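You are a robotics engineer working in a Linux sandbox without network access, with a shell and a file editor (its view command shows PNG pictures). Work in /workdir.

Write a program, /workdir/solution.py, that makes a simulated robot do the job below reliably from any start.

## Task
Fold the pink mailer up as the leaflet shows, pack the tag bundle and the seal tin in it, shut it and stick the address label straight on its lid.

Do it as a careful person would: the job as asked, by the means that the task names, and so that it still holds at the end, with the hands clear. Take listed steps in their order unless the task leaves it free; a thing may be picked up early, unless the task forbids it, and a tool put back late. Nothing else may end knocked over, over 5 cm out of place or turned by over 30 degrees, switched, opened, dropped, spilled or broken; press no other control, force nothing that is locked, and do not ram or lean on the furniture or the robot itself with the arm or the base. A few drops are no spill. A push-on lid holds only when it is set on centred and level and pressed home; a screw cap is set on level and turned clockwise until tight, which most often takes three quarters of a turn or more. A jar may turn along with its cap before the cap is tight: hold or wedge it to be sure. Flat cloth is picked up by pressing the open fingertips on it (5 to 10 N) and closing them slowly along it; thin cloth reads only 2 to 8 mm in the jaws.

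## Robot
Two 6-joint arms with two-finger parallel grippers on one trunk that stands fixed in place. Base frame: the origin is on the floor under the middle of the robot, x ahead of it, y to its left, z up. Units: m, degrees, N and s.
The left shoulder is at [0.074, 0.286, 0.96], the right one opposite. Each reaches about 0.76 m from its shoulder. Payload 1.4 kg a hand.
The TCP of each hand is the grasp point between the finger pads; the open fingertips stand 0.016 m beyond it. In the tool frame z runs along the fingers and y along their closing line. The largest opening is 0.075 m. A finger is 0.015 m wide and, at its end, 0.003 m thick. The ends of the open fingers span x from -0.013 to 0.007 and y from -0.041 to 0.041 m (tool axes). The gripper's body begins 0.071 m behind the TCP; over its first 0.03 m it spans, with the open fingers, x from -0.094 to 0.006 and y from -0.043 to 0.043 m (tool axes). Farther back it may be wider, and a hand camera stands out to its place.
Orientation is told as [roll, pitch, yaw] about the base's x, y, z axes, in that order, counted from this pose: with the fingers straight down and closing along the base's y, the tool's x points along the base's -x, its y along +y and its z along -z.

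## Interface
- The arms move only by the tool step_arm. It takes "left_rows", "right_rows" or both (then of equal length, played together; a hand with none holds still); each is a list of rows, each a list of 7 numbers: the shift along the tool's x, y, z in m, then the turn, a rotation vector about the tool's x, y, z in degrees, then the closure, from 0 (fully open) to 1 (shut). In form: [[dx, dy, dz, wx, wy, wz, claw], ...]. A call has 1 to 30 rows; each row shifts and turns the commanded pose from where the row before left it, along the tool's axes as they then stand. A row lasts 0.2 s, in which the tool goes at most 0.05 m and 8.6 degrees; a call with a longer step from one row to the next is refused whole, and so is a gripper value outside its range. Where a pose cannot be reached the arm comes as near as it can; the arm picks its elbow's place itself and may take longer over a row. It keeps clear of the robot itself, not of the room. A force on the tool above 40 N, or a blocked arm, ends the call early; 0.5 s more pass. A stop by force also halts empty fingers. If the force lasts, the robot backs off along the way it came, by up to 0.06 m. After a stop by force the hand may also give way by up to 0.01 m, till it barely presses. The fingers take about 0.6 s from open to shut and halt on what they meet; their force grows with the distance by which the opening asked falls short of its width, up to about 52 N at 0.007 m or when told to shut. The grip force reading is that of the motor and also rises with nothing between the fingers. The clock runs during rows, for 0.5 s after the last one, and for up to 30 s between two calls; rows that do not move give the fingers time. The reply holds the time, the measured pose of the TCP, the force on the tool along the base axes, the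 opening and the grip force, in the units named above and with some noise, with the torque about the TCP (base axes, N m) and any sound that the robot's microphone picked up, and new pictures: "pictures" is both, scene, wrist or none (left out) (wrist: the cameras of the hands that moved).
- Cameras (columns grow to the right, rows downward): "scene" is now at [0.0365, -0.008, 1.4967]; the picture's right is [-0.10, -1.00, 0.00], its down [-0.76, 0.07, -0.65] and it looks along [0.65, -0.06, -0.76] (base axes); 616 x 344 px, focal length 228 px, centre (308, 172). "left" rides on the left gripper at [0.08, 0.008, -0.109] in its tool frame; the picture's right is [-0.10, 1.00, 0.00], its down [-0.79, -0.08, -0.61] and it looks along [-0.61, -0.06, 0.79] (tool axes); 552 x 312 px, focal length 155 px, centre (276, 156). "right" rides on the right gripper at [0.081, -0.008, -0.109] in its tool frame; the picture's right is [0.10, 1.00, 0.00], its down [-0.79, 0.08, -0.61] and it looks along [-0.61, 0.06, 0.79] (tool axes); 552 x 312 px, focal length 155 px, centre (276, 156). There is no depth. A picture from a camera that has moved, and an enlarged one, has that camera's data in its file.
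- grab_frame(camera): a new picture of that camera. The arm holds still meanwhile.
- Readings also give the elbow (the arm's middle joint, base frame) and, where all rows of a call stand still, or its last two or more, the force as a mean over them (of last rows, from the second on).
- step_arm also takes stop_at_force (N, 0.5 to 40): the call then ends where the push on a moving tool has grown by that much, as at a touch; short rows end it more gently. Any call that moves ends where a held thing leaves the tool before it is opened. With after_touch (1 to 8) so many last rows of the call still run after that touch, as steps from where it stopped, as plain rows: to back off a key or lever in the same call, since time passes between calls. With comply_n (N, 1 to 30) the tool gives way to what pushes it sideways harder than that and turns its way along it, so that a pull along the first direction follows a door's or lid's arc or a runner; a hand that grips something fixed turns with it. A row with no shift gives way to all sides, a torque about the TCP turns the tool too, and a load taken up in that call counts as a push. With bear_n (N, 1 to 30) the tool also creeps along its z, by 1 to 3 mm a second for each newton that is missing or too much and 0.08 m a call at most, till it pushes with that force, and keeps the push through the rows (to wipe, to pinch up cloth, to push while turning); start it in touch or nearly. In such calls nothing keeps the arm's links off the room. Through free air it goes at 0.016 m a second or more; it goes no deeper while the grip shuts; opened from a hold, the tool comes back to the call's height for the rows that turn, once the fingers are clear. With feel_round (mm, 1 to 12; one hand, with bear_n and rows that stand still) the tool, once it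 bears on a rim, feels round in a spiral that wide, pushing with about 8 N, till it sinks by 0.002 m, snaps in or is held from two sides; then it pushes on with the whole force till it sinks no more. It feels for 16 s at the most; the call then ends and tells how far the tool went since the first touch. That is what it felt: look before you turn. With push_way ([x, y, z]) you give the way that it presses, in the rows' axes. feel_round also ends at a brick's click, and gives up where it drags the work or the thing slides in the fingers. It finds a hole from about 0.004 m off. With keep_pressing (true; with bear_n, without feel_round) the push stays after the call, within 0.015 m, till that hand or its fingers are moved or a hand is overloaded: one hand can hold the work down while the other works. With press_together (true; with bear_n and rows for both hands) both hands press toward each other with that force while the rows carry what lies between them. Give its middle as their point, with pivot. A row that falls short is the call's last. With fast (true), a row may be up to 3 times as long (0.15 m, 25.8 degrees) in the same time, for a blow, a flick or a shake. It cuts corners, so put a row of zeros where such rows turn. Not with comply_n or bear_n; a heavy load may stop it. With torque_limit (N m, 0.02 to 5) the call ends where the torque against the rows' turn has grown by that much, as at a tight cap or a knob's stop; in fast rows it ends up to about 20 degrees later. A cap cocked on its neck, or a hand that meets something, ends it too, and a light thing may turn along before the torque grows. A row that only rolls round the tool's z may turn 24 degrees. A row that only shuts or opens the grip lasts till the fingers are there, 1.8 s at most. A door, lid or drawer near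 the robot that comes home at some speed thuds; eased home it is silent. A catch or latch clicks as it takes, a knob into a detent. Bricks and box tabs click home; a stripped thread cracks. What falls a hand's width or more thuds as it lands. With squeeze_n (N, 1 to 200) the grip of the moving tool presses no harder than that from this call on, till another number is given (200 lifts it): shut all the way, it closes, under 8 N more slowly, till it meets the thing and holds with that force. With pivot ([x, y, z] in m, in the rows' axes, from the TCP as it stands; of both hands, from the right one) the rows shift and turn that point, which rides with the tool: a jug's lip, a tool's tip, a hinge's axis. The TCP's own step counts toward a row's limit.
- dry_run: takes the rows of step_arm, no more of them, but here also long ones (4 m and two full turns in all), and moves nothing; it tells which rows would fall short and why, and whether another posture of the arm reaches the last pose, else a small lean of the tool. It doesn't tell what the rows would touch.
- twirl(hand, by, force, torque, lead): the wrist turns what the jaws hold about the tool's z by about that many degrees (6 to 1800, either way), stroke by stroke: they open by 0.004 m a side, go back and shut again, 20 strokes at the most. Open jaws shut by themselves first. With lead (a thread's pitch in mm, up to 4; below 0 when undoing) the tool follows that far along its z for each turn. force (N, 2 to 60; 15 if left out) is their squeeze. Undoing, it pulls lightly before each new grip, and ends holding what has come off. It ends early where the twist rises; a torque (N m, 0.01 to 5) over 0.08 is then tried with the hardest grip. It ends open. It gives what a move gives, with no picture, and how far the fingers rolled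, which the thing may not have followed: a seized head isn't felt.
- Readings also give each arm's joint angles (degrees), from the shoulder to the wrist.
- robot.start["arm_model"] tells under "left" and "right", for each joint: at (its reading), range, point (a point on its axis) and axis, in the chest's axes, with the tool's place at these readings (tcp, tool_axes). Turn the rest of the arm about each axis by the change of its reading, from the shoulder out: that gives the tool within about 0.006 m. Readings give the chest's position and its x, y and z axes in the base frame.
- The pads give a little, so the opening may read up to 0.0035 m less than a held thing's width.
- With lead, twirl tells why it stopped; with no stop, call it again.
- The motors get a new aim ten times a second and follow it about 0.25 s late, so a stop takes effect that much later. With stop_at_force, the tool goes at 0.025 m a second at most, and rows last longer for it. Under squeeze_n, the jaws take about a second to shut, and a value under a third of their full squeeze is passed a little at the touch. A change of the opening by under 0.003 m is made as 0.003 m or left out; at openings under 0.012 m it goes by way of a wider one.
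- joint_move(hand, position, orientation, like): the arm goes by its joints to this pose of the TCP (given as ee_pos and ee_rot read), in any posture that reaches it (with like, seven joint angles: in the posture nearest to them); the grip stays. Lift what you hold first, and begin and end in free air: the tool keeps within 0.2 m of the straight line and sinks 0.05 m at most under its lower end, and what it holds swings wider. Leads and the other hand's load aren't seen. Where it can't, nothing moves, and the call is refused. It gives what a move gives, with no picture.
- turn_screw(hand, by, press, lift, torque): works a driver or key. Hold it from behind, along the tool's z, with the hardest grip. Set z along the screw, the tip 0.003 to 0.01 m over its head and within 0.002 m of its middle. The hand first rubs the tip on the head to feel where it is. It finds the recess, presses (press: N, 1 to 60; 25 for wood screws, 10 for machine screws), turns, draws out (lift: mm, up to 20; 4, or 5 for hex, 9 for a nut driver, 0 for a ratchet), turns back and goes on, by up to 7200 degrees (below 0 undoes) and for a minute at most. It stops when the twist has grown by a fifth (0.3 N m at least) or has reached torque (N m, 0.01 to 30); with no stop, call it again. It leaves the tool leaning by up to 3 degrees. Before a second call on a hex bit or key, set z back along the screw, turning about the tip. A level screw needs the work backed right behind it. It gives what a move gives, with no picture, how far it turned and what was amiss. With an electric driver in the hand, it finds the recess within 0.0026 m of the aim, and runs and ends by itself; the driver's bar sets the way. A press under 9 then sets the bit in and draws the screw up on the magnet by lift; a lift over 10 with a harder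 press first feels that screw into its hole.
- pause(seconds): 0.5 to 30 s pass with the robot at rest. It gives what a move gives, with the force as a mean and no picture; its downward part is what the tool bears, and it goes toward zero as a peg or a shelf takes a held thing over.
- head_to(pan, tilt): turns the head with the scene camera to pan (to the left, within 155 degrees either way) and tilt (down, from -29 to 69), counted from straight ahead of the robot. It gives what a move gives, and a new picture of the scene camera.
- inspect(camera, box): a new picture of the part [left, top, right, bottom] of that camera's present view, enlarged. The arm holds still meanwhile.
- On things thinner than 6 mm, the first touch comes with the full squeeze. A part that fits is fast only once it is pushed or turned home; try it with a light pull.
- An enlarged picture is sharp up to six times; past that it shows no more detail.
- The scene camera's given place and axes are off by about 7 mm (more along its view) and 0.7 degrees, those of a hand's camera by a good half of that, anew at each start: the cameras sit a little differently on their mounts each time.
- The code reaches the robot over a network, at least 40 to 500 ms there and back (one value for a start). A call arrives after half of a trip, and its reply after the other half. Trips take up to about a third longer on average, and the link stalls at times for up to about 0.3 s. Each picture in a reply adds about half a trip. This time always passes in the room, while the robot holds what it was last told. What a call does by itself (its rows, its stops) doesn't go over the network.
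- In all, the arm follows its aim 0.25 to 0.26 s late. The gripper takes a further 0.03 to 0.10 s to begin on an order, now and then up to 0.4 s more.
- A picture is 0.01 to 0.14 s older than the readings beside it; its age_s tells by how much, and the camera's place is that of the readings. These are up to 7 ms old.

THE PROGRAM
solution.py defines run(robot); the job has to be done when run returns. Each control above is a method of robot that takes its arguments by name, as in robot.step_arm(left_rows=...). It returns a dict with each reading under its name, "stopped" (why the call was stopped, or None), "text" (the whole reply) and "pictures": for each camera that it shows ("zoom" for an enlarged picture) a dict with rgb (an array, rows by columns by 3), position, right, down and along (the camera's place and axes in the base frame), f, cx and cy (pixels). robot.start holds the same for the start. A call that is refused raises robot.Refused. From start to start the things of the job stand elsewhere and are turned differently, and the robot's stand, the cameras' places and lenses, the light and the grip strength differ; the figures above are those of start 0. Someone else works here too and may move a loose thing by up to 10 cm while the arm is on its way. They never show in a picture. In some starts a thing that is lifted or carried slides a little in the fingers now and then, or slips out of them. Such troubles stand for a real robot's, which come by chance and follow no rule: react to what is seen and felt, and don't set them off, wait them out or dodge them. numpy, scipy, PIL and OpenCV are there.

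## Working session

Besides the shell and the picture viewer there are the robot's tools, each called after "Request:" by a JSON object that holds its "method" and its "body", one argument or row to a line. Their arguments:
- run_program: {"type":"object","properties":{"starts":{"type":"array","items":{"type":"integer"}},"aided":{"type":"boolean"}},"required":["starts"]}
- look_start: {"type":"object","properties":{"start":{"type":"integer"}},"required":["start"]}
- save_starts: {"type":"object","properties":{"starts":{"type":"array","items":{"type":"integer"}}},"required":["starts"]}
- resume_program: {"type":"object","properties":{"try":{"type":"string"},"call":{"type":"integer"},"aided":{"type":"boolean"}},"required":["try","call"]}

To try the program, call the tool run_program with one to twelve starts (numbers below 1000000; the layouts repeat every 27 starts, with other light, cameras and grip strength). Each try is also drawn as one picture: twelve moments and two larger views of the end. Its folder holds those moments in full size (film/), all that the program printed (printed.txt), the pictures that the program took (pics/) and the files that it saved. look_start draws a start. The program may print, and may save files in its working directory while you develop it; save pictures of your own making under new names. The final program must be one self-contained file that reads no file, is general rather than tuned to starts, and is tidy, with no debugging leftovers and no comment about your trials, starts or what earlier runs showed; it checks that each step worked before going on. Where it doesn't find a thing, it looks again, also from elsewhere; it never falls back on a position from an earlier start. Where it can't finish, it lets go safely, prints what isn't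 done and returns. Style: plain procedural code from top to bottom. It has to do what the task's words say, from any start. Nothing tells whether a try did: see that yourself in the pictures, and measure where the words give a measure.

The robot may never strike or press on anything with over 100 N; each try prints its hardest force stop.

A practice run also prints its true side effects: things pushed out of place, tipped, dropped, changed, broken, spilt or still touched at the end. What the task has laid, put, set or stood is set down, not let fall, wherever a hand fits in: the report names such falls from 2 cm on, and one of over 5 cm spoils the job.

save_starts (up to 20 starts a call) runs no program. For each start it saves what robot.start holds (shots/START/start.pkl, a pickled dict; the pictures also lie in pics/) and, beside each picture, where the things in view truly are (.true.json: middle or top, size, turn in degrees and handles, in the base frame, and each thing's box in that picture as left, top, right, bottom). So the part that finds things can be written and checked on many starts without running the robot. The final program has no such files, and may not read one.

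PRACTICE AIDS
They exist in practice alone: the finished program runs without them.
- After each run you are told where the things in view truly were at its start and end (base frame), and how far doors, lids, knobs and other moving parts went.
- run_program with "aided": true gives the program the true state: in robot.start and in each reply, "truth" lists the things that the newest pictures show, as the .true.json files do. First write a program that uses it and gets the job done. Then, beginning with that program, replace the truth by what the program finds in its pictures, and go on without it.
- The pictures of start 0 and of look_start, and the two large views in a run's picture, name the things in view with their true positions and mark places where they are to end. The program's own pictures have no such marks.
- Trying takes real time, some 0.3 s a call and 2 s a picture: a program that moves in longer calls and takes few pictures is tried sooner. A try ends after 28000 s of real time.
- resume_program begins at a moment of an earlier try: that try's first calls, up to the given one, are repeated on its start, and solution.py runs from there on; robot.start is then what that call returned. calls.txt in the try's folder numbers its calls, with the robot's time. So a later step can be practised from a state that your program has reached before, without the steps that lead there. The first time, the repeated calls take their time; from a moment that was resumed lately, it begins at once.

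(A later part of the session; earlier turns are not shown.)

```bash
cd /workdir; cat src/i_fold.py
```

```text
#= Getting ready
def survey():
    """Find the feeder, the desk's edge and the free room."""
    cam=S['head']=snapshot(); rough=locate('label',cam,(0.55,-0.2,FEEDER_TOP),0.3)
    S['label']=locate('label',snapshot(rough['p'],0.13),rough['p'],0.02); S['edge']=front_edge(cam); map_desk(cam)
    log_survey(cam)
    if S['label']['score']<0.9: raise RuntimeError('cannot see the label')
def measure():
    """Learn the flaws of the arms and cameras from views of the flat blank."""
    for _ in range(3):
        rest_head(S['box']); before=S['box']; views=[]
        for hand in HANDS:
            for stance in sorted(viewpoints(hand,spot(before,'base',0,40),10),key=lambda stance:joints(hand,*stance[:2])[5]): travel(hand,stance,0.05); views.append(hand_view(hand))
            park(hand)
        look()
        if np.linalg.norm(S['box']['p']-before['p'])>0.004: continue
        flaws,S['box'],count=flaws_from(views,before); log_flaws(views,before,flaws,count)
        if count>=6 and rest_head(S['box']): break
    else: raise RuntimeError('could not measure the arms against the mailer')
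    for hand in HANDS: S[hand]['flaws']=flaws[hand]
    survey(); look()
def get_ready():
    """Clear the view, find the mailer, and measure on it where both arms see it well."""
    S['box']=dict(lying_at(0.45,0.1,-90),**dict.fromkeys(CREASES,0)); S['head flaw']=(np.zeros(6),Z); park()
    S['reply']=S['robot'].head_to(pan=0,tilt=58); S['head']=snapshot(); S['box']=find_mailer(S['box'],S['head']); survey(); measure()
    if np.linalg.norm(spot(S['box'],'base',0,40)-shoulder('right'))>0.7:
        goal=edge_station(); insist('slide the blank nearer',lambda:off_goal(goal)[0]<4,nudge,goal,tries=10); measure()
#= Sliding the mailer on the desk
def planar(points): return points[...,0]+1j*points[...,1]
def footprint():
    """The rim of the flat or the folded mailer, its outward directions, and points all over it."""
    if S['locked']: return planar(BORDER[OWNER==0]),planar(OUTWARD[OWNER==0]),planar(POINTS['base'])
    return planar(BORDER),planar(OUTWARD),planar(np.concatenate(list(POINTS.values())))
def shoves():
    """Pushes on the mailer's rim, each with the pole that it turns the mailer about, and how far."""
    point,outward,solid=footprint()
    free=np.abs((point+0.016*outward)[:,None]-solid).min(1)>0.0148
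    # What lies under the board is pinned there, and drags far more than all the rest.
    box=S['box']; pinned=on_board(card(box)[:,:3],0.008)&(not S['locked']); weight=np.ones(len(solid))+(pinned*8*len(solid)/pinned.sum() if pinned.any() else 0)
    centre=np.average(solid,weights=weight); radius=np.average(np.abs(solid-centre),weights=weight)
    if S['locked']: free&=np.abs(point[:,None]-planar(PANELS['base']['outline'])).min(1)>0.014
    choices=np.broadcast_arrays(point[free][1::3,None,None],outward[free][1::3,None,None],np.radians([-16,0,16])[:,None],np.array([0.007,0.014,0.026,0.045,0.07,0.1]))
    point,outward,slant,length=(a.ravel() for a in choices); force=-outward*np.exp(1j*slant)
    spin=(np.conj(point-centre)*force).imag/radius**2+1e-6; pole=centre+1j*force/spin
    return point,outward,pole,np.sign(spin)*length/np.abs(point-pole)
def misplacement(place,facing,goal,rim):
    """How far the mailer is from a goal (place, facing, slack), 1 being near, and how tight it lies."""
    rim=place[...,None]+facing[...,None]*rim; tight=np.maximum(0,0.025-space(rim)).max(-1); off=(place-goal[0])/goal[1]; slack=goal[2]
    if S['locked']: tight=tight+np.maximum(0,S['edge'][1]+0.005-(rim/planar(S['edge'][0])).real).max(-1)
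    return np.sqrt((off.real/slack[0])**2+(off.imag/slack[1])**2+(np.angle(facing/goal[1])/slack[2])**2)+tight*200,tight
def edge_station():
    """Where the blank's front wall juts over the desk's edge and its sides lie free."""
    inward=planar(S['edge'][0]); places=inward*(S['edge'][1]+0.06+1j*np.arange(0.11,0.26,0.01))
    tight=np.maximum(0,0.035-space(places[:,None]-1j*inward*planar(BORDER))).max(1)
    return places[np.argmin(tight*5+np.abs(places.imag-0.13))],-1j*inward,(0.025,0.008,0.07)
def off_goal(goal): return misplacement(planar(S['box']['p']),planar(S['box']['R'][:,0]),goal,footprint()[0])
def nudge(goal):
    """Push the mailer once by its rim, looking two pushes ahead."""
    box=S['box']; place,facing=planar(box['p']),planar(box['R'][:,0]); now,tight=off_goal(goal); height,wide,down=(0.044,0.008,0*Z) if S['locked'] else (0,0,-Z)
    point,outward,pole,angle=shoves(); rim=np.unique(point)[::2]; spin=np.exp(1j*angle); shift=pole*(1-spin)
    places,facings=place+facing*shift,facing*spin; after,tighter=misplacement(places,facings,goal,rim)
    first=np.argsort(after+1000*np.maximum(0,tighter-max(tight,0.01)))[:200]; onward=places[first,None]+facings[first,None]*shift,facings[first,None]*spin
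    second=np.argsort(misplacement(*onward,goal,rim[:1])[0],1)[:,:40]; later=misplacement(*(np.take_along_axis(a,second,1) for a in onward),goal,rim)[0].min(1)
    axes=leanings((0,22,42),6); lowest=(CORNERS@axes[:,2].T).min(0)[:,None]*Z; room=thinned(S['room']); options=[]
    for i,cost in sorted(zip(first,np.minimum(after[first],0.75*later+0.25*after[first]+0.3)),key=lambda pair:pair[1]):
        if cost>cheapest(options)[0]: break
        line=place+facing*np.r_[point[i]+(0.014+2*wide)*outward[i],pole[i]+(point[i]+(0.004+wide/2)*outward[i]-pole[i])*np.exp(1j*angle[i]*np.linspace(0,1,5))]
        tips=np.c_[line.real,line.imag,np.full(6,DESK+height)]
        if space(line).min()<0.012 or inside_edge(tips).min()<0.012: continue
        for hand in HANDS:
            costs=np.max([trouble(hand,tip-lowest,axes,1,room) for tip in (tips[0],tips[0]+0.04*Z,tips[-1])],0)/2+1-axes[:,2,2]**2; k=costs.argmin()
            if costs[k]<4: options.append((cost+costs[k],(hand,i,tips-lowest[k],axes[k])))
    hand,i,tips,R=affordable(cheapest(options),'push the mailer',np.inf if options else 0)
    log('nudge',hand,'now %.1f'%now,np.round(point[i]*1000),'to',np.round(places[i]*1000),np.degrees(np.angle(facings[i])).round())
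    travel(hand,(tips[0]+0.04*Z,R,1)); go(hand,(tips[0]+0.006*Z,R,1)); settle(hand)
    way=[(b,R,1,1.5*unit(b-a)+2*down) for a,b in zip(tips,tips[1:])]; go(hand,[(tips[0],R,1,down*k/2) for k in range(5)],step=0.003); follow(hand,way[:1]+way+way[-1:]*4,4)
    log_lag(hand,'nudge')
    end=tips[-1]-(0.006+wide)*unit(tips[-1]-tips[-2]); box.update(lying_at(places[i].real,places[i].imag,np.degrees(np.angle(facings[i]))))
    go(hand,[(end,R,1,down),(end+0.04*Z,R,1)])
#= Raising the back and the front wall
def over_edge(flat,tilt): return tipped(flat,-tilt,-inside_edge(flat['p']))
def see_tilted(flat):
    """Where the blank that is tilted over the desk's edge would lie if it were level, and its tilt."""
    cam=snapshot(*middle_of(flat,S['head'])); rough=max(range(0,36,2),key=lambda tilt:likeness(over_edge(flat,tilt),cam))
    def make(x): return over_edge(slid(flat,*x[:3]),x[3]),cam
    fits=[fit(make,[0,0,0,rough+more],[0.01,0.01,4,8],(16,12,8,5,3))[0] for more in (-4,0,4)]; x=max(fits,key=lambda x:likeness(*make(x)))
    log('tilted',x*[1e3,1e3,1,1]); log_picture(cam,'seesaw',make(x)[0])
    return slid(flat,*x[:3]),x[3]
def seesaw(flat,stance):
    """Press the jutting front wall down, on an arc round the desk's edge, until the lid has risen."""
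    lever=-inside_edge(stance[0]); angle=16; hover('right',stance,0.006); go('right',stance,step=0.003)
    for _ in range(4):
        inward,down=direction(angle)*[-lever,lever]+[lever,0]
        go('right',(stance[0]+(inward+0.15*down)*S['edge'][0]-down*Z,stance[1],1,-1.5*Z),step=0.003,hold=2); flat,tilt=see_tilted(flat)
        log_lag('right','seesaw')
        if tilt>=17: return flat,tilt
        angle+=min(8,21-tilt)
    raise RuntimeError('the blank did not tilt over the edge')
def wing_grip(slant): return 'left wing',np.array([-0.098,0.182,0]),turn(Z,slant)@turn(Y,-90)@turn(Z,90)@DOWN
def wing_states(flat,tilt,goal,bend,top):
    """The blank held by its wing: drawn from the edge to its goal, and with its back wall raised."""
    flat=dict(flat,**{'left wing':bend}); goal=dict(flat,p=goal['p'],R=goal['R']); path=[on_the_way(flat,goal,share) for share in (0,0.3,0.6,1)]
    drawn=[tipped(state,-angle,-min(0.113,inside_edge(state['p']))) for state,angle in zip(path,np.linspace(tilt,13,4))]
    return drawn,[dict(goal,back=angle) for angle in np.linspace(20,top,4)]
def on_the_way(a,b,share): return dict(b,**dict(zip('pR',between((a['p'],a['R']),(b['p'],b['R']),share))))
def plan_wing(flat,tilt):
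    room=thinned(S['room']); options=[]
    for goal in [station(0.39,0.13,yaw) for yaw in (-80,-90,-68)]:
        for slant,bend,top in [(slant,bend,top) for slant in (0,8,16,26) for bend in (20,26,33) for top in (75,65,55)]:
            grip=wing_grip(slant); drawn,arc=wing_states(flat,tilt,goal,bend,top); entry=entry_of(over_edge(flat,tilt),grip,**{'left wing':bend})
            cost=worst('left',entry+[gripping(state,grip) for state in drawn+arc],room)+bend/15+(75-top)/5
            options.append((cost,(grip,entry,drawn,arc)))
    return cheapest(options)
def lift_lid():
    """Tilt the blank over the desk's edge, pinch a wing, draw it back and lift the lid by that."""
    goal=edge_station(); insist("slide the blank to the desk's edge",lambda:off_goal(goal)[0]<1.3,nudge,goal,tries=14)
    flat=S['box']; entry=affordable(plan_wing(flat,20),'pinch the wing')[1]
    things=np.r_[sweep('left',entry),raised(card(over_edge(flat,21))),S['room']]; inside=1000*inside_edge(flat['p'])
    points=[spot(flat,'base',x,max(-103,-inside-lever),0.75) for lever in (36,30,24) for x in (20,50,-30)]
    pressing=affordable(plan_press('right',points,things,(0,18,32,40,48,55)),'tilt the blank',40)
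    flat,tilt=seesaw(flat,pressing); grip,entry,drawn,arc=affordable(plan_wing(flat,tilt),'pinch the wing'); S['box']=over_edge(flat,tilt)
    take('left',grip,entry); log_peek(); go('right',(pressing[0]+0.008*Z,pressing[1],1),step=0.004); back_off('right'); park('right')
    carry('left',drawn+arc[:1]); look(others=[flat],tilt=3); seen=level(S['box'])
    arc=[dict(state,p=seen['p'],R=seen['R']) for state in arc]; grip=S['left']['grip']=grip_at(arc[0],'left wing',S['left']['goal'])
    things=np.concatenate([sweep('left',[gripping(state,grip) for state in arc]),S['room']]+[raised(card(state)) for state in arc])
    hold('right',affordable(plan_hold('right',[(50,-15),(70,-25),(110,-15)],things),'hold the blank'),height=0.015)
    carry('left',arc[1:],hold=20); log_peek(); carry('left',[dict(arc[0],back=springs_back_to(arc[-1]['back'])+4)]); release('left'); back_off('right')
def bend_back(spots,top):
    """Hold the blank down and push its back wall over to this angle, by the lid."""
    box=S['box']; box.update({'left wing':0,'back':box['back']+min(0,box['lid'])*0.7,'lid':max(0,box['lid'])}); low=dict(box,back=max(18,box['back']-6))
    top+=np.clip(springs_back_to(top)+3-box['back'],0,7)*(box['back']>72); things=np.r_[taken_by('left',plan_fold('left',low,'back',spots,top)[1]),raised(card(box))]
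    holding=affordable(plan_hold('right',[(60,-25),(110,-15),(130,0),(150,0),(170,0)],things),'hold the mailer')
    plan=affordable(plan_fold('left',low,'back',spots,top,sweep('right',[holding])),'bend the back wall over',40)
    hold('right',holding); enter('left',plan); bend('left',plan,1.5 if top<135 else 3); box['back']=springs_back_to(top); back_off('right')
def toward_hinge(box):
    """Far out on the lid while the push is level; near its crease, to spare that, once it is downward."""
    return np.interp(box['back'],[108,145],[208,132])
def station(x,y,yaw,**angles):
    """The mailer at a place near (x, y) that leaves it on the desk and clear of other things."""
    states=[dict(S['box'],**lying_at(max(x+dx,S['edge'][1]+0.07),y+dy,yaw),**angles) for dx in (0,-0.015,-0.03) for dy in np.arange(-0.02,0.12,0.01)]
    def cost(state):
        balls=card(state); low=balls[balls[:,2]<BOARD_TOP+0.005]
        return max(0,0.03-space(planar(low)).min(),0.02-(cdist(balls[:,:3],S['room'][:,:3])-S['room'][:,3]).min())*5+np.hypot(*(state['p'][:2]-[x,y]))
    return min(states,key=cost)
def home(): return station(0.39,0.13,-80)
def lies_near(goal,reach,swing): return np.linalg.norm(S['box']['p']-goal['p'])<reach and abs(wrapped(heading(S['box']['R'])-heading(goal['R'])))<swing
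def shift_to(goal):
    """Take the open mailer by its front wall as far toward the goal as one grip allows."""
    rest=S['box']['front']; box=dict(S['box'],front=max(rest,80)); goal=dict(box,p=goal['p'],R=goal['R']); options=[]
    for share in (1,0.6,0.35):
        states=[on_the_way(box,goal,part) for part in np.linspace(0,share,5)]
        for hand in HANDS:
            cost,grip=plan_grip(hand,[-25,25],states,S['room'],(-15,0,15,35)); options.append((cost+(1-share)*8,(hand,grip,states)))
    hand,grip,states=affordable(cheapest(options),'move the mailer',40); grip_wall(hand,grip)
    carry(hand,[dict(state,p=state['p']+0.004*Z) for state in states]+states[-1:]); release(hand); S['box']['front']=rest
def bring_to(goal,reach=0.04,swing=11):
    if S['box']['front']>30: insist('move the mailer into place',lambda:lies_near(goal,reach,swing),shift_to,goal)
def at_home(action,*arguments):
    bring_to(station(0.395,0.14,-86)); action(*arguments)
def tip_onto_lid():
    flat=S['box']; top=flat['back']-8; states=[flat]+[tipped(flat,tilt,back=top) for tilt in np.linspace(0,top,5)[1:]]
    plan=affordable(plan_push('left','back',[('lid',x,y) for y in (190,160) for x in (-40,0)],states,[0,0.03,0.03,0.03,0.25],4,-1),'tip the mailer')
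    enter('left',plan); S['maybe']=[flat]; S['box']=states[-1]
    go('left',plan['way'][:-1],step=0.015); go('left',plan['way'][-1:],step=0.004); go('left',plan['leave'],step=0.015); park()
    look('back',others=[tipped(flat,top+more,back=top+more) for more in (-8,8)],tilt=5)
def raise_front():
    """Tip the mailer onto its lid, pinch the front wall, and keep that upright while setting it down."""
    if tilt_of(S['box'])<20: tip_onto_lid()
    now=S['box']; flat=level(now); options=[]
    if tilt_of(now)<20: S['box']=flat; raise RuntimeError('the mailer did not stay tipped')
    S['box']=flat; goal=home(); S['box']=now
    _,y,z=(spot(now,'front',0,-113.3)-flat['p'])@flat['R']*1000; tilt=np.arcsin(np.clip((z-57)/112,0,1))
    def over(box,grip,y,z,claw): return spot(box,'base',grip[0],y,z),box['R']@turn(Y,grip[1])@turn(Z,grip[2])@DOWN,claw
    path=[on_the_way(flat,goal,share) for share in (0.2,0.6,0.9,1)]
    for grip in [(x,lean,roll) for x in (45,-45) for lean in (0,15,30,45) for roll in (0,180)]:
        way=[over(flat,grip,y+13,z+25,0.3),over(flat,grip,y+13,z-28,0.3),over(flat,grip,y+13,z-28,1)]
        way+=[over(box,grip,56-112*np.cos(t),112*np.sin(t)+29,1) for box,t in zip(path,np.linspace(tilt,0,4))]+[over(goal,grip,-56,29,0.3),over(goal,grip,-62,85,0.3)]
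        options.append((worst('right',way,around('right'))+grip[1]/60+(grip[0]<0)/2,(grip,way)))
    grip,way=affordable(cheapest(options),'pinch the front wall')
    travel('right',way[0]); go('right',way[1]); settle('right'); S['right']['grip']=grip; go('right',way[2],hold=2); log('opening',opening('right')); log_peek()
    go('right',way[3:7],step=0.012,hold=20); log_peek(); go('right',way[7],hold=2); S['right']['grip']=None; go('right',way[8]); S['box']=dict(goal,front=48)
#= The ears
def fold_back_ear(hand):
    box=S['box']; s=-SIDE[hand]; name=hand+' back ear'; other=OTHER[hand]; held=dict(box,back=86); spots=[(name,s*120,75)]
    things=np.r_[taken_by(hand,plan_fold(hand,held,name,spots,148)[1]),raised(card(held,all_but('back',*branch('lid'))))]
    prop=affordable(plan_prop(other,[-s*10,-s*30,-s*50],86,things),'prop the back wall')
    plan=affordable(plan_fold(hand,held,name,spots,148,sweep(other,[prop])),'fold the '+name)
    hold(other,narrowed(prop,0.45),14); go(other,[(*narrowed(prop,claw),-14*Z) for claw in np.linspace(0.45,0,5)[1:]]); S['box']=held
    enter(hand,plan); bend(hand,plan); held[name]=86; park(hand)
    go(other,(*narrowed(prop,0.45),-5*Z)); back_off(other); held['back']=box['back']
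def fold_front_ear(hand):
    box=S['box']; s=-SIDE[hand]; name=hand+' front ear'; other=OTHER[hand]; held=dict(box,front=80); spots=[(name,s*120,-85)]
    things=np.r_[taken_by(hand,plan_fold(hand,held,name,spots,142)[1]),raised(card(box,branch('back')))]
    grip=affordable(plan_grip(other,[s*20,-s*25,-s*40],[held,dict(box,front=90)],things),'hold the front wall')
    plan=affordable(plan_fold(hand,held,name,spots,142,sweep(other,[gripping(held,grip)])),'fold the '+name)
    grip_wall(other,grip); carry(other,[held],12); enter(hand,plan); bend(hand,plan); S['box'][name]=86; park(hand)
    release(other); S['box']['front']=max(box['front'],55)
#= The side walls
def direction(angle): return np.array([np.cos(np.radians(angle)),np.sin(np.radians(angle))])
def straddle(box,s,upper,lean,width,push,y=-11):
    """Jaws across side s, given by the upper or inner fingertip's (x, z) and their width in mm."""
    middle=upper+direction(-lean)*width/2
    return spot(box,'base',s*middle[0],y,middle[1]),box['R']@turn(Y,s*lean)@turn(X,29)@turn(Z,90)@DOWN,closure(width/1000),box['R']@[s*push[0],0,push[1]]
def raising(box,s,k):
    """The k-th of seven stances that lift a side from underneath."""
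    angle,out,width=((14,38,0),(26,38,0),(40,38,0),(52,36,0),(64,30,30),(77,24,45),(90,20,45))[k]; normal=direction(angle+90)
    return straddle(box,s,[85.8,0]+direction(angle)*(63+out)-normal*3,55,width,normal*1.9,np.interp(angle,[14,52],[-30,-11]))
def rolling(box,s):
    """One finger stays outside the wall while the other rolls the lining over the ears."""
    way=[]
    for angle in (115,140,165,190):
        normal=direction(angle+90); way.append(straddle(box,s,[85.8,58.7]+direction(angle)*24-normal,55,45,np.minimum(normal*6,[-2,9])))
    return way
def locking(box,s):
    """Crease the rim, take the lining down inside, and pinch and rock it until its tabs click."""
    stations=[(53,53,20,(-2,-14)),(35,36,34,(0,-5)),(15,31,44,(0,-2)),(-4,28,48,(0,-1)),(-4,14,49,(0,0)),(-4,0,50,(0,0)),(3,7,50,(0,0)),(8,7,50,(0,0)),(8,0,50,(0,-2)),(0,0,50,(0,-2))]; way=[]
    for lean,ajar,depth,push in stations:
        upper=[80.4,59]-depth*direction(90-ajar); way.append(straddle(box,s,upper,lean,max(5,(87-upper[0])/direction(lean)[0])+8*(lean>50),push))
    return way
def lifted(box):
    """The mailer held up for a finger to get under a side: only its front, while it is limp."""
    return dict(box,p=box['p']+0.04*Z) if S['locked'] else tipped(box,22,front=68)
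def side_ways(hand,start,end):
    """The mailer's states and the hand's stances, from under the side to half way up."""
    s=-SIDE[hand]; states=[dict(on_the_way(start,end,share),front=88 if S['locked'] else 78) for share in (0,0.1,0.4,0.7,1)]
    way=[raising(state,s,k) for k,state in enumerate(states)]; tip,R=way[0][:2]
    return states,[(tip+start['R']@[s*x,0,z],R,1) for x,z in ((0.032,0.03),(0.032,-0.012),(0,-0.012),(0,0))],way
def side_station(hand):
    """Where to lift the mailer for a finger to get under a side, and where to close that side."""
    s=-SIDE[hand]; room=thinned(S['room']); options=[]
    for y,yaw in [(y,yaw) for y in (0.15,0.17,0.2,0.23) for yaw in (-90,-82,-98)]:
        end=dict(station(0.385,y,yaw,**{hand+' wall':50}),front=90,**{hand+' wall':S['box'][hand+' wall']}); cost=worst(hand,[raising(end,s,k) for k in (3,5,6)]+rolling(end,s)+locking(end,s),room)+abs(yaw+90)/20+abs(y-0.15)*20
        for aside,up in [(aside,up) for aside in (0,0.04,0.08) for up in (0,0.04,0.08)[:3 if S['locked'] else 1]]:
            start=dict(end,p=end['p']+[0,-SIDE[hand]*aside,up]); _,entry,way=side_ways(hand,start,end)
            options.append((cost+worst(hand,entry+way,room)+10*(aside+up),(start,end)))
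    return affordable(cheapest(options),'close the %s side'%hand)
def raise_side(hand,start,end):
    """Lift the gripped mailer, get a finger under its side and bend that up while setting it down."""
    s=-SIDE[hand]; other=OTHER[hand]; box=S['box']; states,entry,way=side_ways(hand,start,end)
    if S['locked']: carry(other,[dict(box,p=box['p']+0.02*Z),lifted(start)])
    else: carry(other,[dict(box,front=80),dict(start,front=80),tipped(start,12,front=68),lifted(start)])
    log_peek(); travel(hand,entry[0]); go(hand,entry[1:],step=0.012); carry(other,states[:1],0 if S['locked'] else 6)
    move({hand:way,other:[(*gripping(state,S[other]['grip']),-6*Z*(state['p'][2]<DESK+0.002)) for state in states]},step=0.012); carry(other,[end],14)
    follow(hand,[raising(end,s,5),raising(end,s,6)],3); go(hand,[raising(end,s,k)[:3] for k in (5,4,3,2)]); S['box'][hand+' wall']=50; back_off(hand)
def push_upright(hand):
    box=S['box']; states=[dict(box,back=angle) for angle in np.linspace(box['back']-5,98,3)]
    plan=affordable(plan_push(hand,'back',[('lid',-SIDE[hand]*65,y) for y in (165,145,200)],states,[0,0.04,0.08],0,things=around(hand)),'push the back wall upright')
    enter(hand,plan); go(hand,plan['way'],step=0.012,hold=15); log_peek(); go(hand,plan['leave']); box['back']=85
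def meeting(box,hand):
    """The way from outside a half raised side to where its lining lies over the ears."""
    s=-SIDE[hand]
    if box[hand+' rim']+box[hand+' lining']>40: way=[straddle(box,s,np.array([x,26])-70*direction(-55),55,70,(push,0)) for x,push in ((135,0),(105,-1),(88,-2))]+rolling(box,s)[2:]
    else: way=[raising(box,s,k) for k in range(int(np.clip(box[hand+' wall']/13-1.7,0,4)),7)]+rolling(box,s)
    return [drawn_back(way[0],0.05),way[0][:3]],way[1:]
def lock_side(hand):
    """Roll the lining over the ears and rock it until its tabs click into the base."""
    box=S['box']; S['heard']=''; entry,way=meeting(box,hand); travel(hand,entry[0]); go(hand,entry[1]); settle(hand); follow(hand,way,3); log_peek()
    way=locking(box,-SIDE[hand]); rock=[(way[6:8],0.025,2),(way[8],0.025,3),(way[9],0.025,2)]
    lay=[(way[0],0.008,12),(way[1:4],0.008,1),(way[4:6],0.002,3),*rock,*rock]; rise=[([stance[:3] for stance in way[4:0:-1]],0.008,0)]
    for part,step,rest in lay+2*(rise+lay):
        if 'click' in S['heard']: break
        go(hand,part,step=step,hold=rest)
        if rest==12: log_peek()
    log('heard',S['heard']); go(hand,(None,None,None),hold=2); log_peek(); go(hand,(None,None,closure(opening(hand)+0.02)),hold=3); back_off(hand,0.07)
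    box.update(dict.fromkeys(side_parts(hand),90),front=88,back=88)
def stays_closed(hand):
    """Whether a side that no hand holds stands closed; if its tabs are out, it springs open."""
    parts=side_parts(hand); sprung=dict(S['box'],**dict(zip(parts,(50,42,60,80,80))),front=88 if S['locked'] else 52)
    look(*parts[:3],others=[sprung]); wall,rim,lining=(S['box'][n] for n in parts[:3])
    return wall>80 and wall+rim+lining>255
def close_side(hand):
    s=-SIDE[hand]; other=OTHER[hand]; wall=hand+' wall'; start,end=side_station(hand); states=side_ways(hand,start,end)[0]
    things=np.r_[sweep(hand,[raising(end,s,4)]+rolling(end,s)+locking(end,s)),S['room']]
    states=[lifted(start)]+states+[end]
    grip_wall(other,affordable(plan_side_grip(other,states,things) if S['locked'] else plan_grip(other,[-s*20,-s*30,-s*40],states,things),'hold the mailer',40))
    if S['box'][wall]<25: raise_side(hand,start,end)
    else: carry(other,[dict(S['box'],front=85),dict(end,front=85),end]); carry(other,[end],14)
    park(hand); look(wall)
    if S['box'][wall]<25: raise RuntimeError('the side slipped off the finger')
    if not S['locked']: push_upright(hand)
    lock_side(hand); park(hand); release(other); park(other)
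    if 'click' in S['heard'] or stays_closed(hand):
        S['box'].update(dict.fromkeys(side_parts(hand),90),front=88,back=88); S['locked']|={'front','back',*side_parts(hand)}
def fold_up():
    step('ready',get_ready)
    step('back',insist,'lift the lid',bent('back',17),lift_lid,moved=['back'])
    step('half',insist,'raise the back wall',bent('back',42),bend_back,[('tuck',-55,235),('lid',-68,212)],108,moved=['back'])
    step('front',insist,'raise the front wall',bent('front',30),raise_front,moved=['front','back'])
    step('over',insist,'stand the back wall up',bent('back',84),at_home,bend_back,[('lid',-66,toward_hinge)],152,moved=['back','lid'])
    for hand in ('right','left'): step('b'+hand,insist,'fold the %s back ear'%hand,bent(hand+' back ear',58),at_home,fold_back_ear,hand,moved=[hand+' back ear'])
    for hand in ('right','left'): step('f'+hand,insist,'fold the %s front ear'%hand,bent(hand+' front ear',58),at_home,fold_front_ear,hand,moved=['front',hand+' front ear'])
    for hand in HANDS: step('s'+hand,insist,'close the %s side'%hand,lambda:hand+' wall' in S['locked'],close_side,hand,moved=side_parts(hand)[:3])
```

```bash
cd /workdir; cat src/a_base.py src/b_arm.py src/c_box.py
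```

```text
"""Fold the pink mailer, pack it, shut it and label it.

The mailer is modelled as hinged panels. After every step the model is fitted
to a picture of the head camera, and the step is repeated if it did not work.

Lengths are in m and angles in degrees. Places on the mailer are in mm, in the
axes of the flat blank: x to its right, y from the front wall to the lid.
A stance is (fingertip, tool axes, closure) and may add the force to push with.
"""
import re
import cv2
import numpy as np
from scipy.ndimage import distance_transform_edt,map_coordinates
from scipy.optimize import least_squares
from scipy.spatial.distance import cdist
from scipy.spatial.transform import Rotation
X,Y,Z=np.eye(3)
DESK=0.750
# All that is known of the robot, the mailer and the room.
S={}
#= Geometry
def turn(axis,degrees):
    angle=np.radians(degrees); x,y,z=axis; cross=np.array([[0,-z,y],[z,0,-x],[-y,x,0.]])
    return np.eye(3)+np.sin(angle)*cross+(1-np.cos(angle))*cross@cross
def rotation(vector): return Rotation.from_rotvec(np.radians(vector)).as_matrix()
def rotation_vector(R): return Rotation.from_matrix(R).as_rotvec(degrees=True)
def heading(R): return np.degrees(np.arctan2(R[1,0],R[0,0]))
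def wrapped(angle,period=360): return (angle+period/2)%period-period/2
def unit(vector): return np.asarray(vector,float)/np.linalg.norm(vector)
def ramp(value,low,high): return np.clip((value-low)/(high-low),0,1)
def between(a,b,share):
    """The pose that lies this share of the way from pose a to pose b."""
    return a[0]+share*(b[0]-a[0]),a[1]@rotation(share*rotation_vector(a[1].T@b[1]))
def sample(image,uv): return map_coordinates(image,[uv[...,1],uv[...,0]],order=1,cval=0.)
def thick(points,radius=0.):
    """Points as balls: rows of x, y, z and radius."""
    return np.concatenate([points,np.broadcast_to(radius,points.shape[:-1])[...,None]],-1)
#= The arms
HANDS=('left','right')
OTHER={'left':'right','right':'left'}
SIDE={'left':1,'right':-1}
DOWN=np.diag([-1.,1,-1])
AHEAD=np.array([[0.,0,1],[0,1,0],[-1,0,0]])
TIP=np.array([0,0,0.016])
WRIST_TO_TCP=np.array([0.0441,0,0.1663])
LOW=np.array([-140,-85,-86,-87,-87,-117.])
HIGH=np.array([140,115,83,87,87,117.])
# How far friction keeps each joint behind its aim, and its stiffness in N m a degree.
FRICTION=np.array([0.22,0.6,0.42,0.28,0.42,0.42])
STIFFNESS=np.radians([80,80,80,10,10,10.])
# An arm's flaws: six joint offsets, three sags, the first joint's play, the camera's mount.
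USUAL_FLAWS=np.r_[np.zeros(6),0.15,0.4,0,-0.2,np.zeros(6)]
FLAW_SPREAD=np.r_[0.8,1.5,1.5,2,2,2.5,0.15,0.3,0.4,0.06,[0.003]*3,[0.35]*3]
def shoulder(hand): return np.array([0.06,0.3*SIDE[hand],0.96])
def links(hand,q):
    """Elbow, wrist, the wrist's last joint and the tool axes at these joint angles."""
    upper,fore,pitch=np.radians(np.cumsum(q[1:4])); swing=turn(Z,q[0])
    elbow=np.array([0.02+0.264*np.sin(upper),0,0.264*np.cos(upper)])
    wrist=elbow+[0.245*np.cos(fore)+0.06*np.sin(fore),0,0.06*np.cos(fore)-0.245*np.sin(fore)]
    centre=wrist+[0.074*np.cos(pitch),0,-0.074*np.sin(pitch)]
    R=swing@turn(Y,np.degrees(pitch))@turn(Z,q[4])@turn(X,q[5])@AHEAD
    return *(shoulder(hand)+swing@point for point in (elbow,wrist,centre)),R
def tip_pose(hand,q):
    *_,centre,R=links(hand,q)
    return centre+R@(WRIST_TO_TCP+TIP),R
def solve(hand,tip,R):
    """Joint angles for one or many poses, and how far the elbow is stretched (1 is straight)."""
    d=tip-R@(WRIST_TO_TCP+TIP)-shoulder(hand); swing=np.arctan2(d[...,1],d[...,0]); c,s=np.cos(swing)[...,None],np.sin(swing)[...,None]
    out,across=c*R[...,0,:]+s*R[...,1,:],c*R[...,1,:]-s*R[...,0,:]
    pitch=(np.arctan2(-R[...,2,2],out[...,2])+1.6)%(2*np.pi)-1.6; yaw=np.arcsin(np.clip(across[...,2],-1,1)); roll=np.arctan2(across[...,0],across[...,1])
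    far=np.hypot(d[...,0],d[...,1])-0.02-0.074*np.cos(pitch); high=d[...,2]+0.074*np.sin(pitch); fore=np.hypot(0.245,0.06)
    stretch=(far**2+high**2-0.264**2-fore**2)/(2*0.264*fore); bend=np.arccos(np.clip(stretch,-1,1))
    upper=np.arctan2(far,high)-np.arctan2(fore*np.sin(bend),0.264+fore*np.cos(bend)); elbow=bend-np.arctan2(0.245,0.06)
    return np.degrees(np.stack([swing,upper,elbow,pitch-upper-elbow,yaw,roll],-1)),stretch
def joints(hand,tip,R): return solve(hand,tip,R)[0]
def reachable(hand,tip,R):
    """Degrees left to the nearest limit of the arm; negative where it cannot reach."""
    q,stretch=solve(hand,tip,R)
    return np.minimum(np.minimum(q-LOW,HIGH-q).min(-1),(0.96-stretch)*100)
def jacobian(hand,q):
    """The fingertip's shift for each radian of each joint."""
    return np.array([tip_pose(hand,q+step)[0]-tip_pose(hand,q)[0] for step in 0.01*np.eye(6)]).T/np.radians(0.01)
def true_joints(hand,q,flaws,sense):
    """Where the joints truly are when they read q, after moving in this sense."""
    elbow,wrist,centre,R=links(hand,q); swing=turn(Z,q[0]); body=centre+0.065*R[:,2]
    at_wrist=9.81*(0.8*centre+0.7*body-1.5*wrist)@swing[:,0]; at_elbow=at_wrist+9.81*2*(wrist-elbow)@swing[:,0]
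    at_yaw=-6.9*(body-centre)@np.cross(Z,swing@turn(Y,q[1:4].sum())@Z)
    return q+flaws[:6]+[flaws[9]*sense[0],0,*flaws[6:9]*[at_elbow,at_wrist,at_yaw],0]
def reading(hand):
    R=Rotation.from_euler('xyz',S['reply'][hand+'_ee_rot'],degrees=True).as_matrix()@DOWN
    return S['reply'][hand+'_ee_pos']+R@TIP,R
def where(hand):
    arm=S[hand]
    return tip_pose(hand,true_joints(hand,joints(hand,*reading(hand)),arm['flaws'],arm['sense']))
def wanted(hand,tip,R):
    """The joint readings at which the fingertip truly has this pose."""
    arm=S[hand]; q=target=joints(hand,tip,R)
    for _ in range(2): q=q+target-true_joints(hand,q,arm['flaws'],arm['sense'])
    return q
def take_stock(hand):
    """Plan on from where the hand is."""
    S[hand].update(told=reading(hand),q=joints(hand,*reading(hand)),goal=where(hand),push=np.zeros(3))
def begin(robot):
    S.update(robot=robot,reply=robot.start,heard='',seen=True,locked=set(),packed=set(),goods={},room=NOTHING)
    for hand in HANDS:
        S[hand]=dict(claw=0.,sense=np.zeros(6),bias=np.zeros(6),flaws=USUAL_FLAWS,grip=None,load=None); take_stock(hand)
def aim(hand,q,claw):
    """The command that brings the soft joints to q, against friction and the wanted push."""
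    arm=S[hand]
    if arm['push'].any():
        J=jacobian(hand,q); give=arm['push']@J/STIFFNESS; q=q+give*min(1,0.045/np.linalg.norm(J@np.radians(give)))
    arm.update(sense=np.clip(arm['sense']+(q-arm['q'])/0.25,-1,1),q=q,claw=claw)
    return *tip_pose(hand,np.clip(q+arm['bias']+FRICTION*arm['sense'],LOW-0.8,HIGH+0.8)),claw
def row(a,b,claw):
    shift=(b[0]-b[1]@TIP-a[0]+a[1]@TIP)@a[1]
    return [*map(float,shift),*map(float,rotation_vector(a[1].T@b[1])),float(claw)]
def row_count(a,b):
    whole=row(a,b,0)
    return 1+int(max(np.linalg.norm(whole[:3])/0.046,np.linalg.norm(whole[3:6])/8.5))
def play(aims,hold=0,**options):
    """Send the hands' aims in calls of up to 30 rows, and rest on the last for hold rows."""
    total=max(map(len,aims.values()))+hold; done=0; spare=8
    while done<total:
        rows={hand:[] for hand in aims}; owners=[]
        for k in range(done,total):
            goals={hand:line[min(k,len(line)-1)] for hand,line in aims.items()}; count=max(row_count(S[hand]['told'],goal) for hand,goal in goals.items())
            if owners and len(owners)+count>30: break
            for hand,goal in goals.items():
                poses=[between(S[hand]['told'],goal,share) for share in np.linspace(0,1,count+1)]
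                rows[hand]+=[row(a,b,goal[2]) for a,b in zip(poses,poses[1:])]; S[hand]['told']=goal[:2]
            owners+=[k]*count
        try: reply=S['reply']=S['robot'].step_arm(**{hand+'_rows':rows[hand] for hand in rows},**options); done=owners[-1]+1
        except S['robot'].Refused as refusal: reply=dict(text='',stopped=str(refusal))
        S['heard']+=' '.join(re.findall('heard: .*',reply['text']))
        short=re.search(r'row (\d+): [^;]*; short by ([\d.]+) m and ([\d.]+) deg',reply['text']); slipped=re.search(r'row (\d+).*left the tool',str(reply['stopped']))
        if slipped or (short and not reply['stopped'] and float(short[2])<0.012 and float(short[3])<8 and spare):
            # Card that slides off a finger, or a near miss, ends the call and resets both hands' aims.
            log_if(short,'SHORT',short and short[0])
            for hand in HANDS: aims.setdefault(hand,[(*S[hand]['told'],S[hand]['claw'])]); S[hand]['told']=reading(hand)
            done=owners[min(int((slipped or short)[1]),len(owners))-1]+(not slipped); spare-=not slipped
        elif reply['stopped'] or 'out of reach' in reply['text']:
            log('STOP',[line for line in reply['text'].split('\n') if 'reach' in line])
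            for hand in HANDS: take_stock(hand)
            raise RuntimeError('the arms were stopped: %s'%(reply['stopped'] or 'out of reach'))
def move(ways,step=0.025,swing=6,hold=0,by_joints=False,**options):
    """Take each hand through a stance or a list of them; None keeps a part as it is."""
    ways={hand:way if isinstance(way,list) else [way] for hand,way in ways.items()}; aims={hand:[] for hand in ways}
    for k in range(max(map(len,ways.values()))):
        legs={}
        for hand,way in ways.items():
            arm=S[hand]; stance=way[min(k,len(way)-1)]; tip,R,claw=(old if new is None else new for old,new in zip((*arm['goal'],arm['claw']),stance))
            legs[hand]=(arm['goal'],(tip,R),claw,stance[3] if len(stance)>3 else np.zeros(3))
            log_if(reachable(hand,tip,R)<0 or headroom(hand,tip,R,claw)<0.002,'!! reach',hand,tip,reachable(hand,tip,R),headroom(hand,tip,R,claw))
        count=int(np.ceil(max(max(np.linalg.norm(b[0]-a[0])/step,np.linalg.norm(rotation_vector(a[1].T@b[1]))/swing,1) for a,b,*_ in legs.values())))
        for hand,(a,b,claw,push) in legs.items():
            arm=S[hand]; first,last,old_push=arm['q'],wanted(hand,*b),arm['push']; parts=max(count,int(np.abs(last-first).max()/swing)*by_joints)
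            for share in np.arange(1,parts+1)/parts:
                arm['push']=old_push+share*(push-old_push)
                aims[hand].append(aim(hand,first+share*(last-first) if by_joints else wanted(hand,*between(a,b,share)),claw))
            arm['goal']=b
    play(aims,hold,**options)
def settle(hand,tries=1):
    """In free air, take out what the joints still fall short."""
    arm=S[hand]
    for _ in range(tries):
        if np.linalg.norm(where(hand)[0]-arm['goal'][0])<0.001: break
        q=wanted(hand,*arm['goal']); error=q-joints(hand,*reading(hand)); clear=np.abs(error)>0.12
        arm['bias']=np.clip(arm['bias']+np.where(clear&(error*arm['sense']<0),0.6,1)*error,-3,3); arm['q']=q-2*error*clear
        play({hand:[aim(hand,q,arm['claw'])]})
def lag(hand): return S[hand]['goal'][0]-where(hand)[0]
def opening(hand): return S['reply'][hand+'_finger_gap']
def closure(width): return float(np.clip(1-width/0.075,0,1))
def wait(seconds): S['reply']=S['robot'].pause(seconds=seconds)
#= The mailer
CARD=0.0015
def mirrored(half): return half+[(-x,y) for x,y in half[::-1]]
def panel(parent,hinge,axis,outline):
    return dict(parent=parent,hinge=np.array([*hinge,0])/1000,axis=np.array([*axis,0.]),outline=np.c_[outline,np.zeros(len(outline))]/1000)
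def blank():
    """The mailer's panels, each with the panel and the crease that it hangs on."""
    front=[(83.5,-56),(83.5,-113.3),(11.2,-113.3),(8.6,-107.2),(4.2,-103.9)]
    tuck=[(73.3,223.4),(73.3,255),(71.6,263),(66.8,270.6),(60,275.5),(51.5,277.3)]
    ear=np.array([(83.5,58.5),(135.3,58.5),(135.3,96.3),(110.5,110.7),(83.5,112.2)])
    outer=np.array([(85.8,-56.8),(143.8,-56.8),(143.8,56.8),(85.8,56.8)])
    rim=np.array([(143.8,-54),(148.6,-53.5),(148.6,53.5),(143.8,54)])
    inner=np.array([(148.6,-53.5),(205.3,-50.7),(205.3,50.7),(148.6,53.5)])
    wing=np.array([(78,115),(93,121.3),(102.5,128.5),(113,140.5),(127.4,163),(127.4,202),(78,219.8)])
    panels={'base':panel(None,(0,0),(1,0),mirrored([(85.8,-56),(85.8,56)]))}
    panels['front']=panel('base',(0,-56),(-1,0),mirrored(front))
    panels['back']=panel('base',(0,56),(1,0),mirrored([(83.5,56),(83.5,113.8)]))
    panels['lid']=panel('back',(0,113.8),(1,0),mirrored([(78,113.8),(78,223.4)]))
    panels['tuck']=panel('lid',(0,223.4),(1,0),mirrored(tuck))
    for side,s in (('right',1),('left',-1)):
        panels[side+' front ear']=panel('front',(s*83.5,0),(0,-s),ear*[s,-1])
        panels[side+' back ear']=panel('back',(s*83.5,0),(0,-s),ear*[s,1])
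        panels[side+' wall']=panel('base',(s*85.8,0),(0,-s),outer*[s,1])
        panels[side+' rim']=panel(side+' wall',(s*143.8,0),(0,-s),rim*[s,1])
        panels[side+' lining']=panel(side+' rim',(s*148.6,0),(0,-s),inner*[s,1])
        panels[side+' wing']=panel('lid',(s*78,0),(0,-s),wing*[s,1])
    return panels
PANELS=blank()
NAMES=list(PANELS)
CREASES=NAMES[1:]
def layout():
    """Which panel lies at each square millimetre of the flat blank, or -1."""
    index=np.full((600,600),-1,'i2')
    for k,P in enumerate(PANELS.values()): cv2.fillPoly(index,[np.round(P['outline'][:,:2]*1000+300).astype('i4')],k)
    return index
LAYOUT=layout()
def panel_at(points):
    cell=np.clip(points[...,:2]*1000+300.5,0,599).astype(int)
    return LAYOUT[cell[...,1],cell[...,0]]
def borders(step):
    """Points along all panels' borders: panel, place, outward direction, panel beyond."""
    rows=[]
    for k,P in enumerate(PANELS.values()):
        corners=P['outline']; following=np.roll(corners,-1,0); sense=np.sign(np.cross(corners,following)[:,2].sum())
        for a,b in zip(corners,following):
            count=round(np.linalg.norm(b-a)/step); outward=sense*np.cross(unit(b-a),Z)
            rows+=[(k,*(a+(b-a)*(j+0.5)/count),*outward) for j in range(count)]
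    rows=np.array(rows); owner,points,outward=rows[:,0].astype(int),rows[:,1:4],rows[:,4:]; beyond=panel_at(points+0.0012*outward)
    return owner,points,outward,np.where(beyond==owner,-1,beyond)
OWNER,BORDER,OUTWARD,BEYOND=borders(0.006)
def panel_points(k):
    grid=np.array([(x,y,0) for x in np.arange(-0.2,0.21,0.016) for y in np.arange(-0.104,0.28,0.016)])
    return np.r_[PANELS[NAMES[k]]['outline'],BORDER[OWNER==k][::2],grid[panel_at(grid)==k]]
POINTS={name:panel_points(k) for k,name in enumerate(NAMES)}
def lying_at(x,y,yaw): return dict(p=np.array([x,y,DESK+CARD/2]),R=turn(Z,yaw))
def frames(box):
    """Each panel's rotation and shift from the flat blank to where it is in this state."""
    placed={'base':(box['R'],box['p'])}
    for name in CREASES:
        P=PANELS[name]; R,p=placed[P['parent']]; fold=turn(P['axis'],box[name])
        placed[name]=(R@fold,p+R@(P['hinge']-fold@P['hinge']))
    return placed
def spot(box,name,x,y,z=0):
    R,p=frames(box)[name]
    return R@np.array([x,y,z])/1000+p
def card(box,names=NAMES):
    placed=frames(box)
    return thick(np.concatenate([np.zeros((0,3))]+[POINTS[n]@placed[n][0].T+placed[n][1] for n in names]),CARD/2)
def branch(name):
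    """A panel and all that hang on it."""
    return [name]+[m for n in CREASES if PANELS[n]['parent']==name for m in branch(n)]
def side_parts(hand): return [hand+part for part in (' wall',' rim',' lining',' front ear',' back ear')]
def all_but(*names): return [n for n in NAMES if n not in names]
def raised(points): return points[points[:,2]>DESK+0.004]
def tipped(box,tilt,about=0.056,**angles):
    """The mailer with its front lifted by tilt, about the line y = about of its base."""
    R=box['R']@turn(X,-tilt)
    return dict(box,R=R,p=box['p']+(box['R']-R)@[0,about,0],**angles)
def tilt_of(box): return -np.degrees(np.arcsin(box['R'][2,1]))
def level(box):
    flat=tipped(box,-tilt_of(box))
    return dict(flat,**lying_at(*flat['p'][:2],heading(box['R'])))
```

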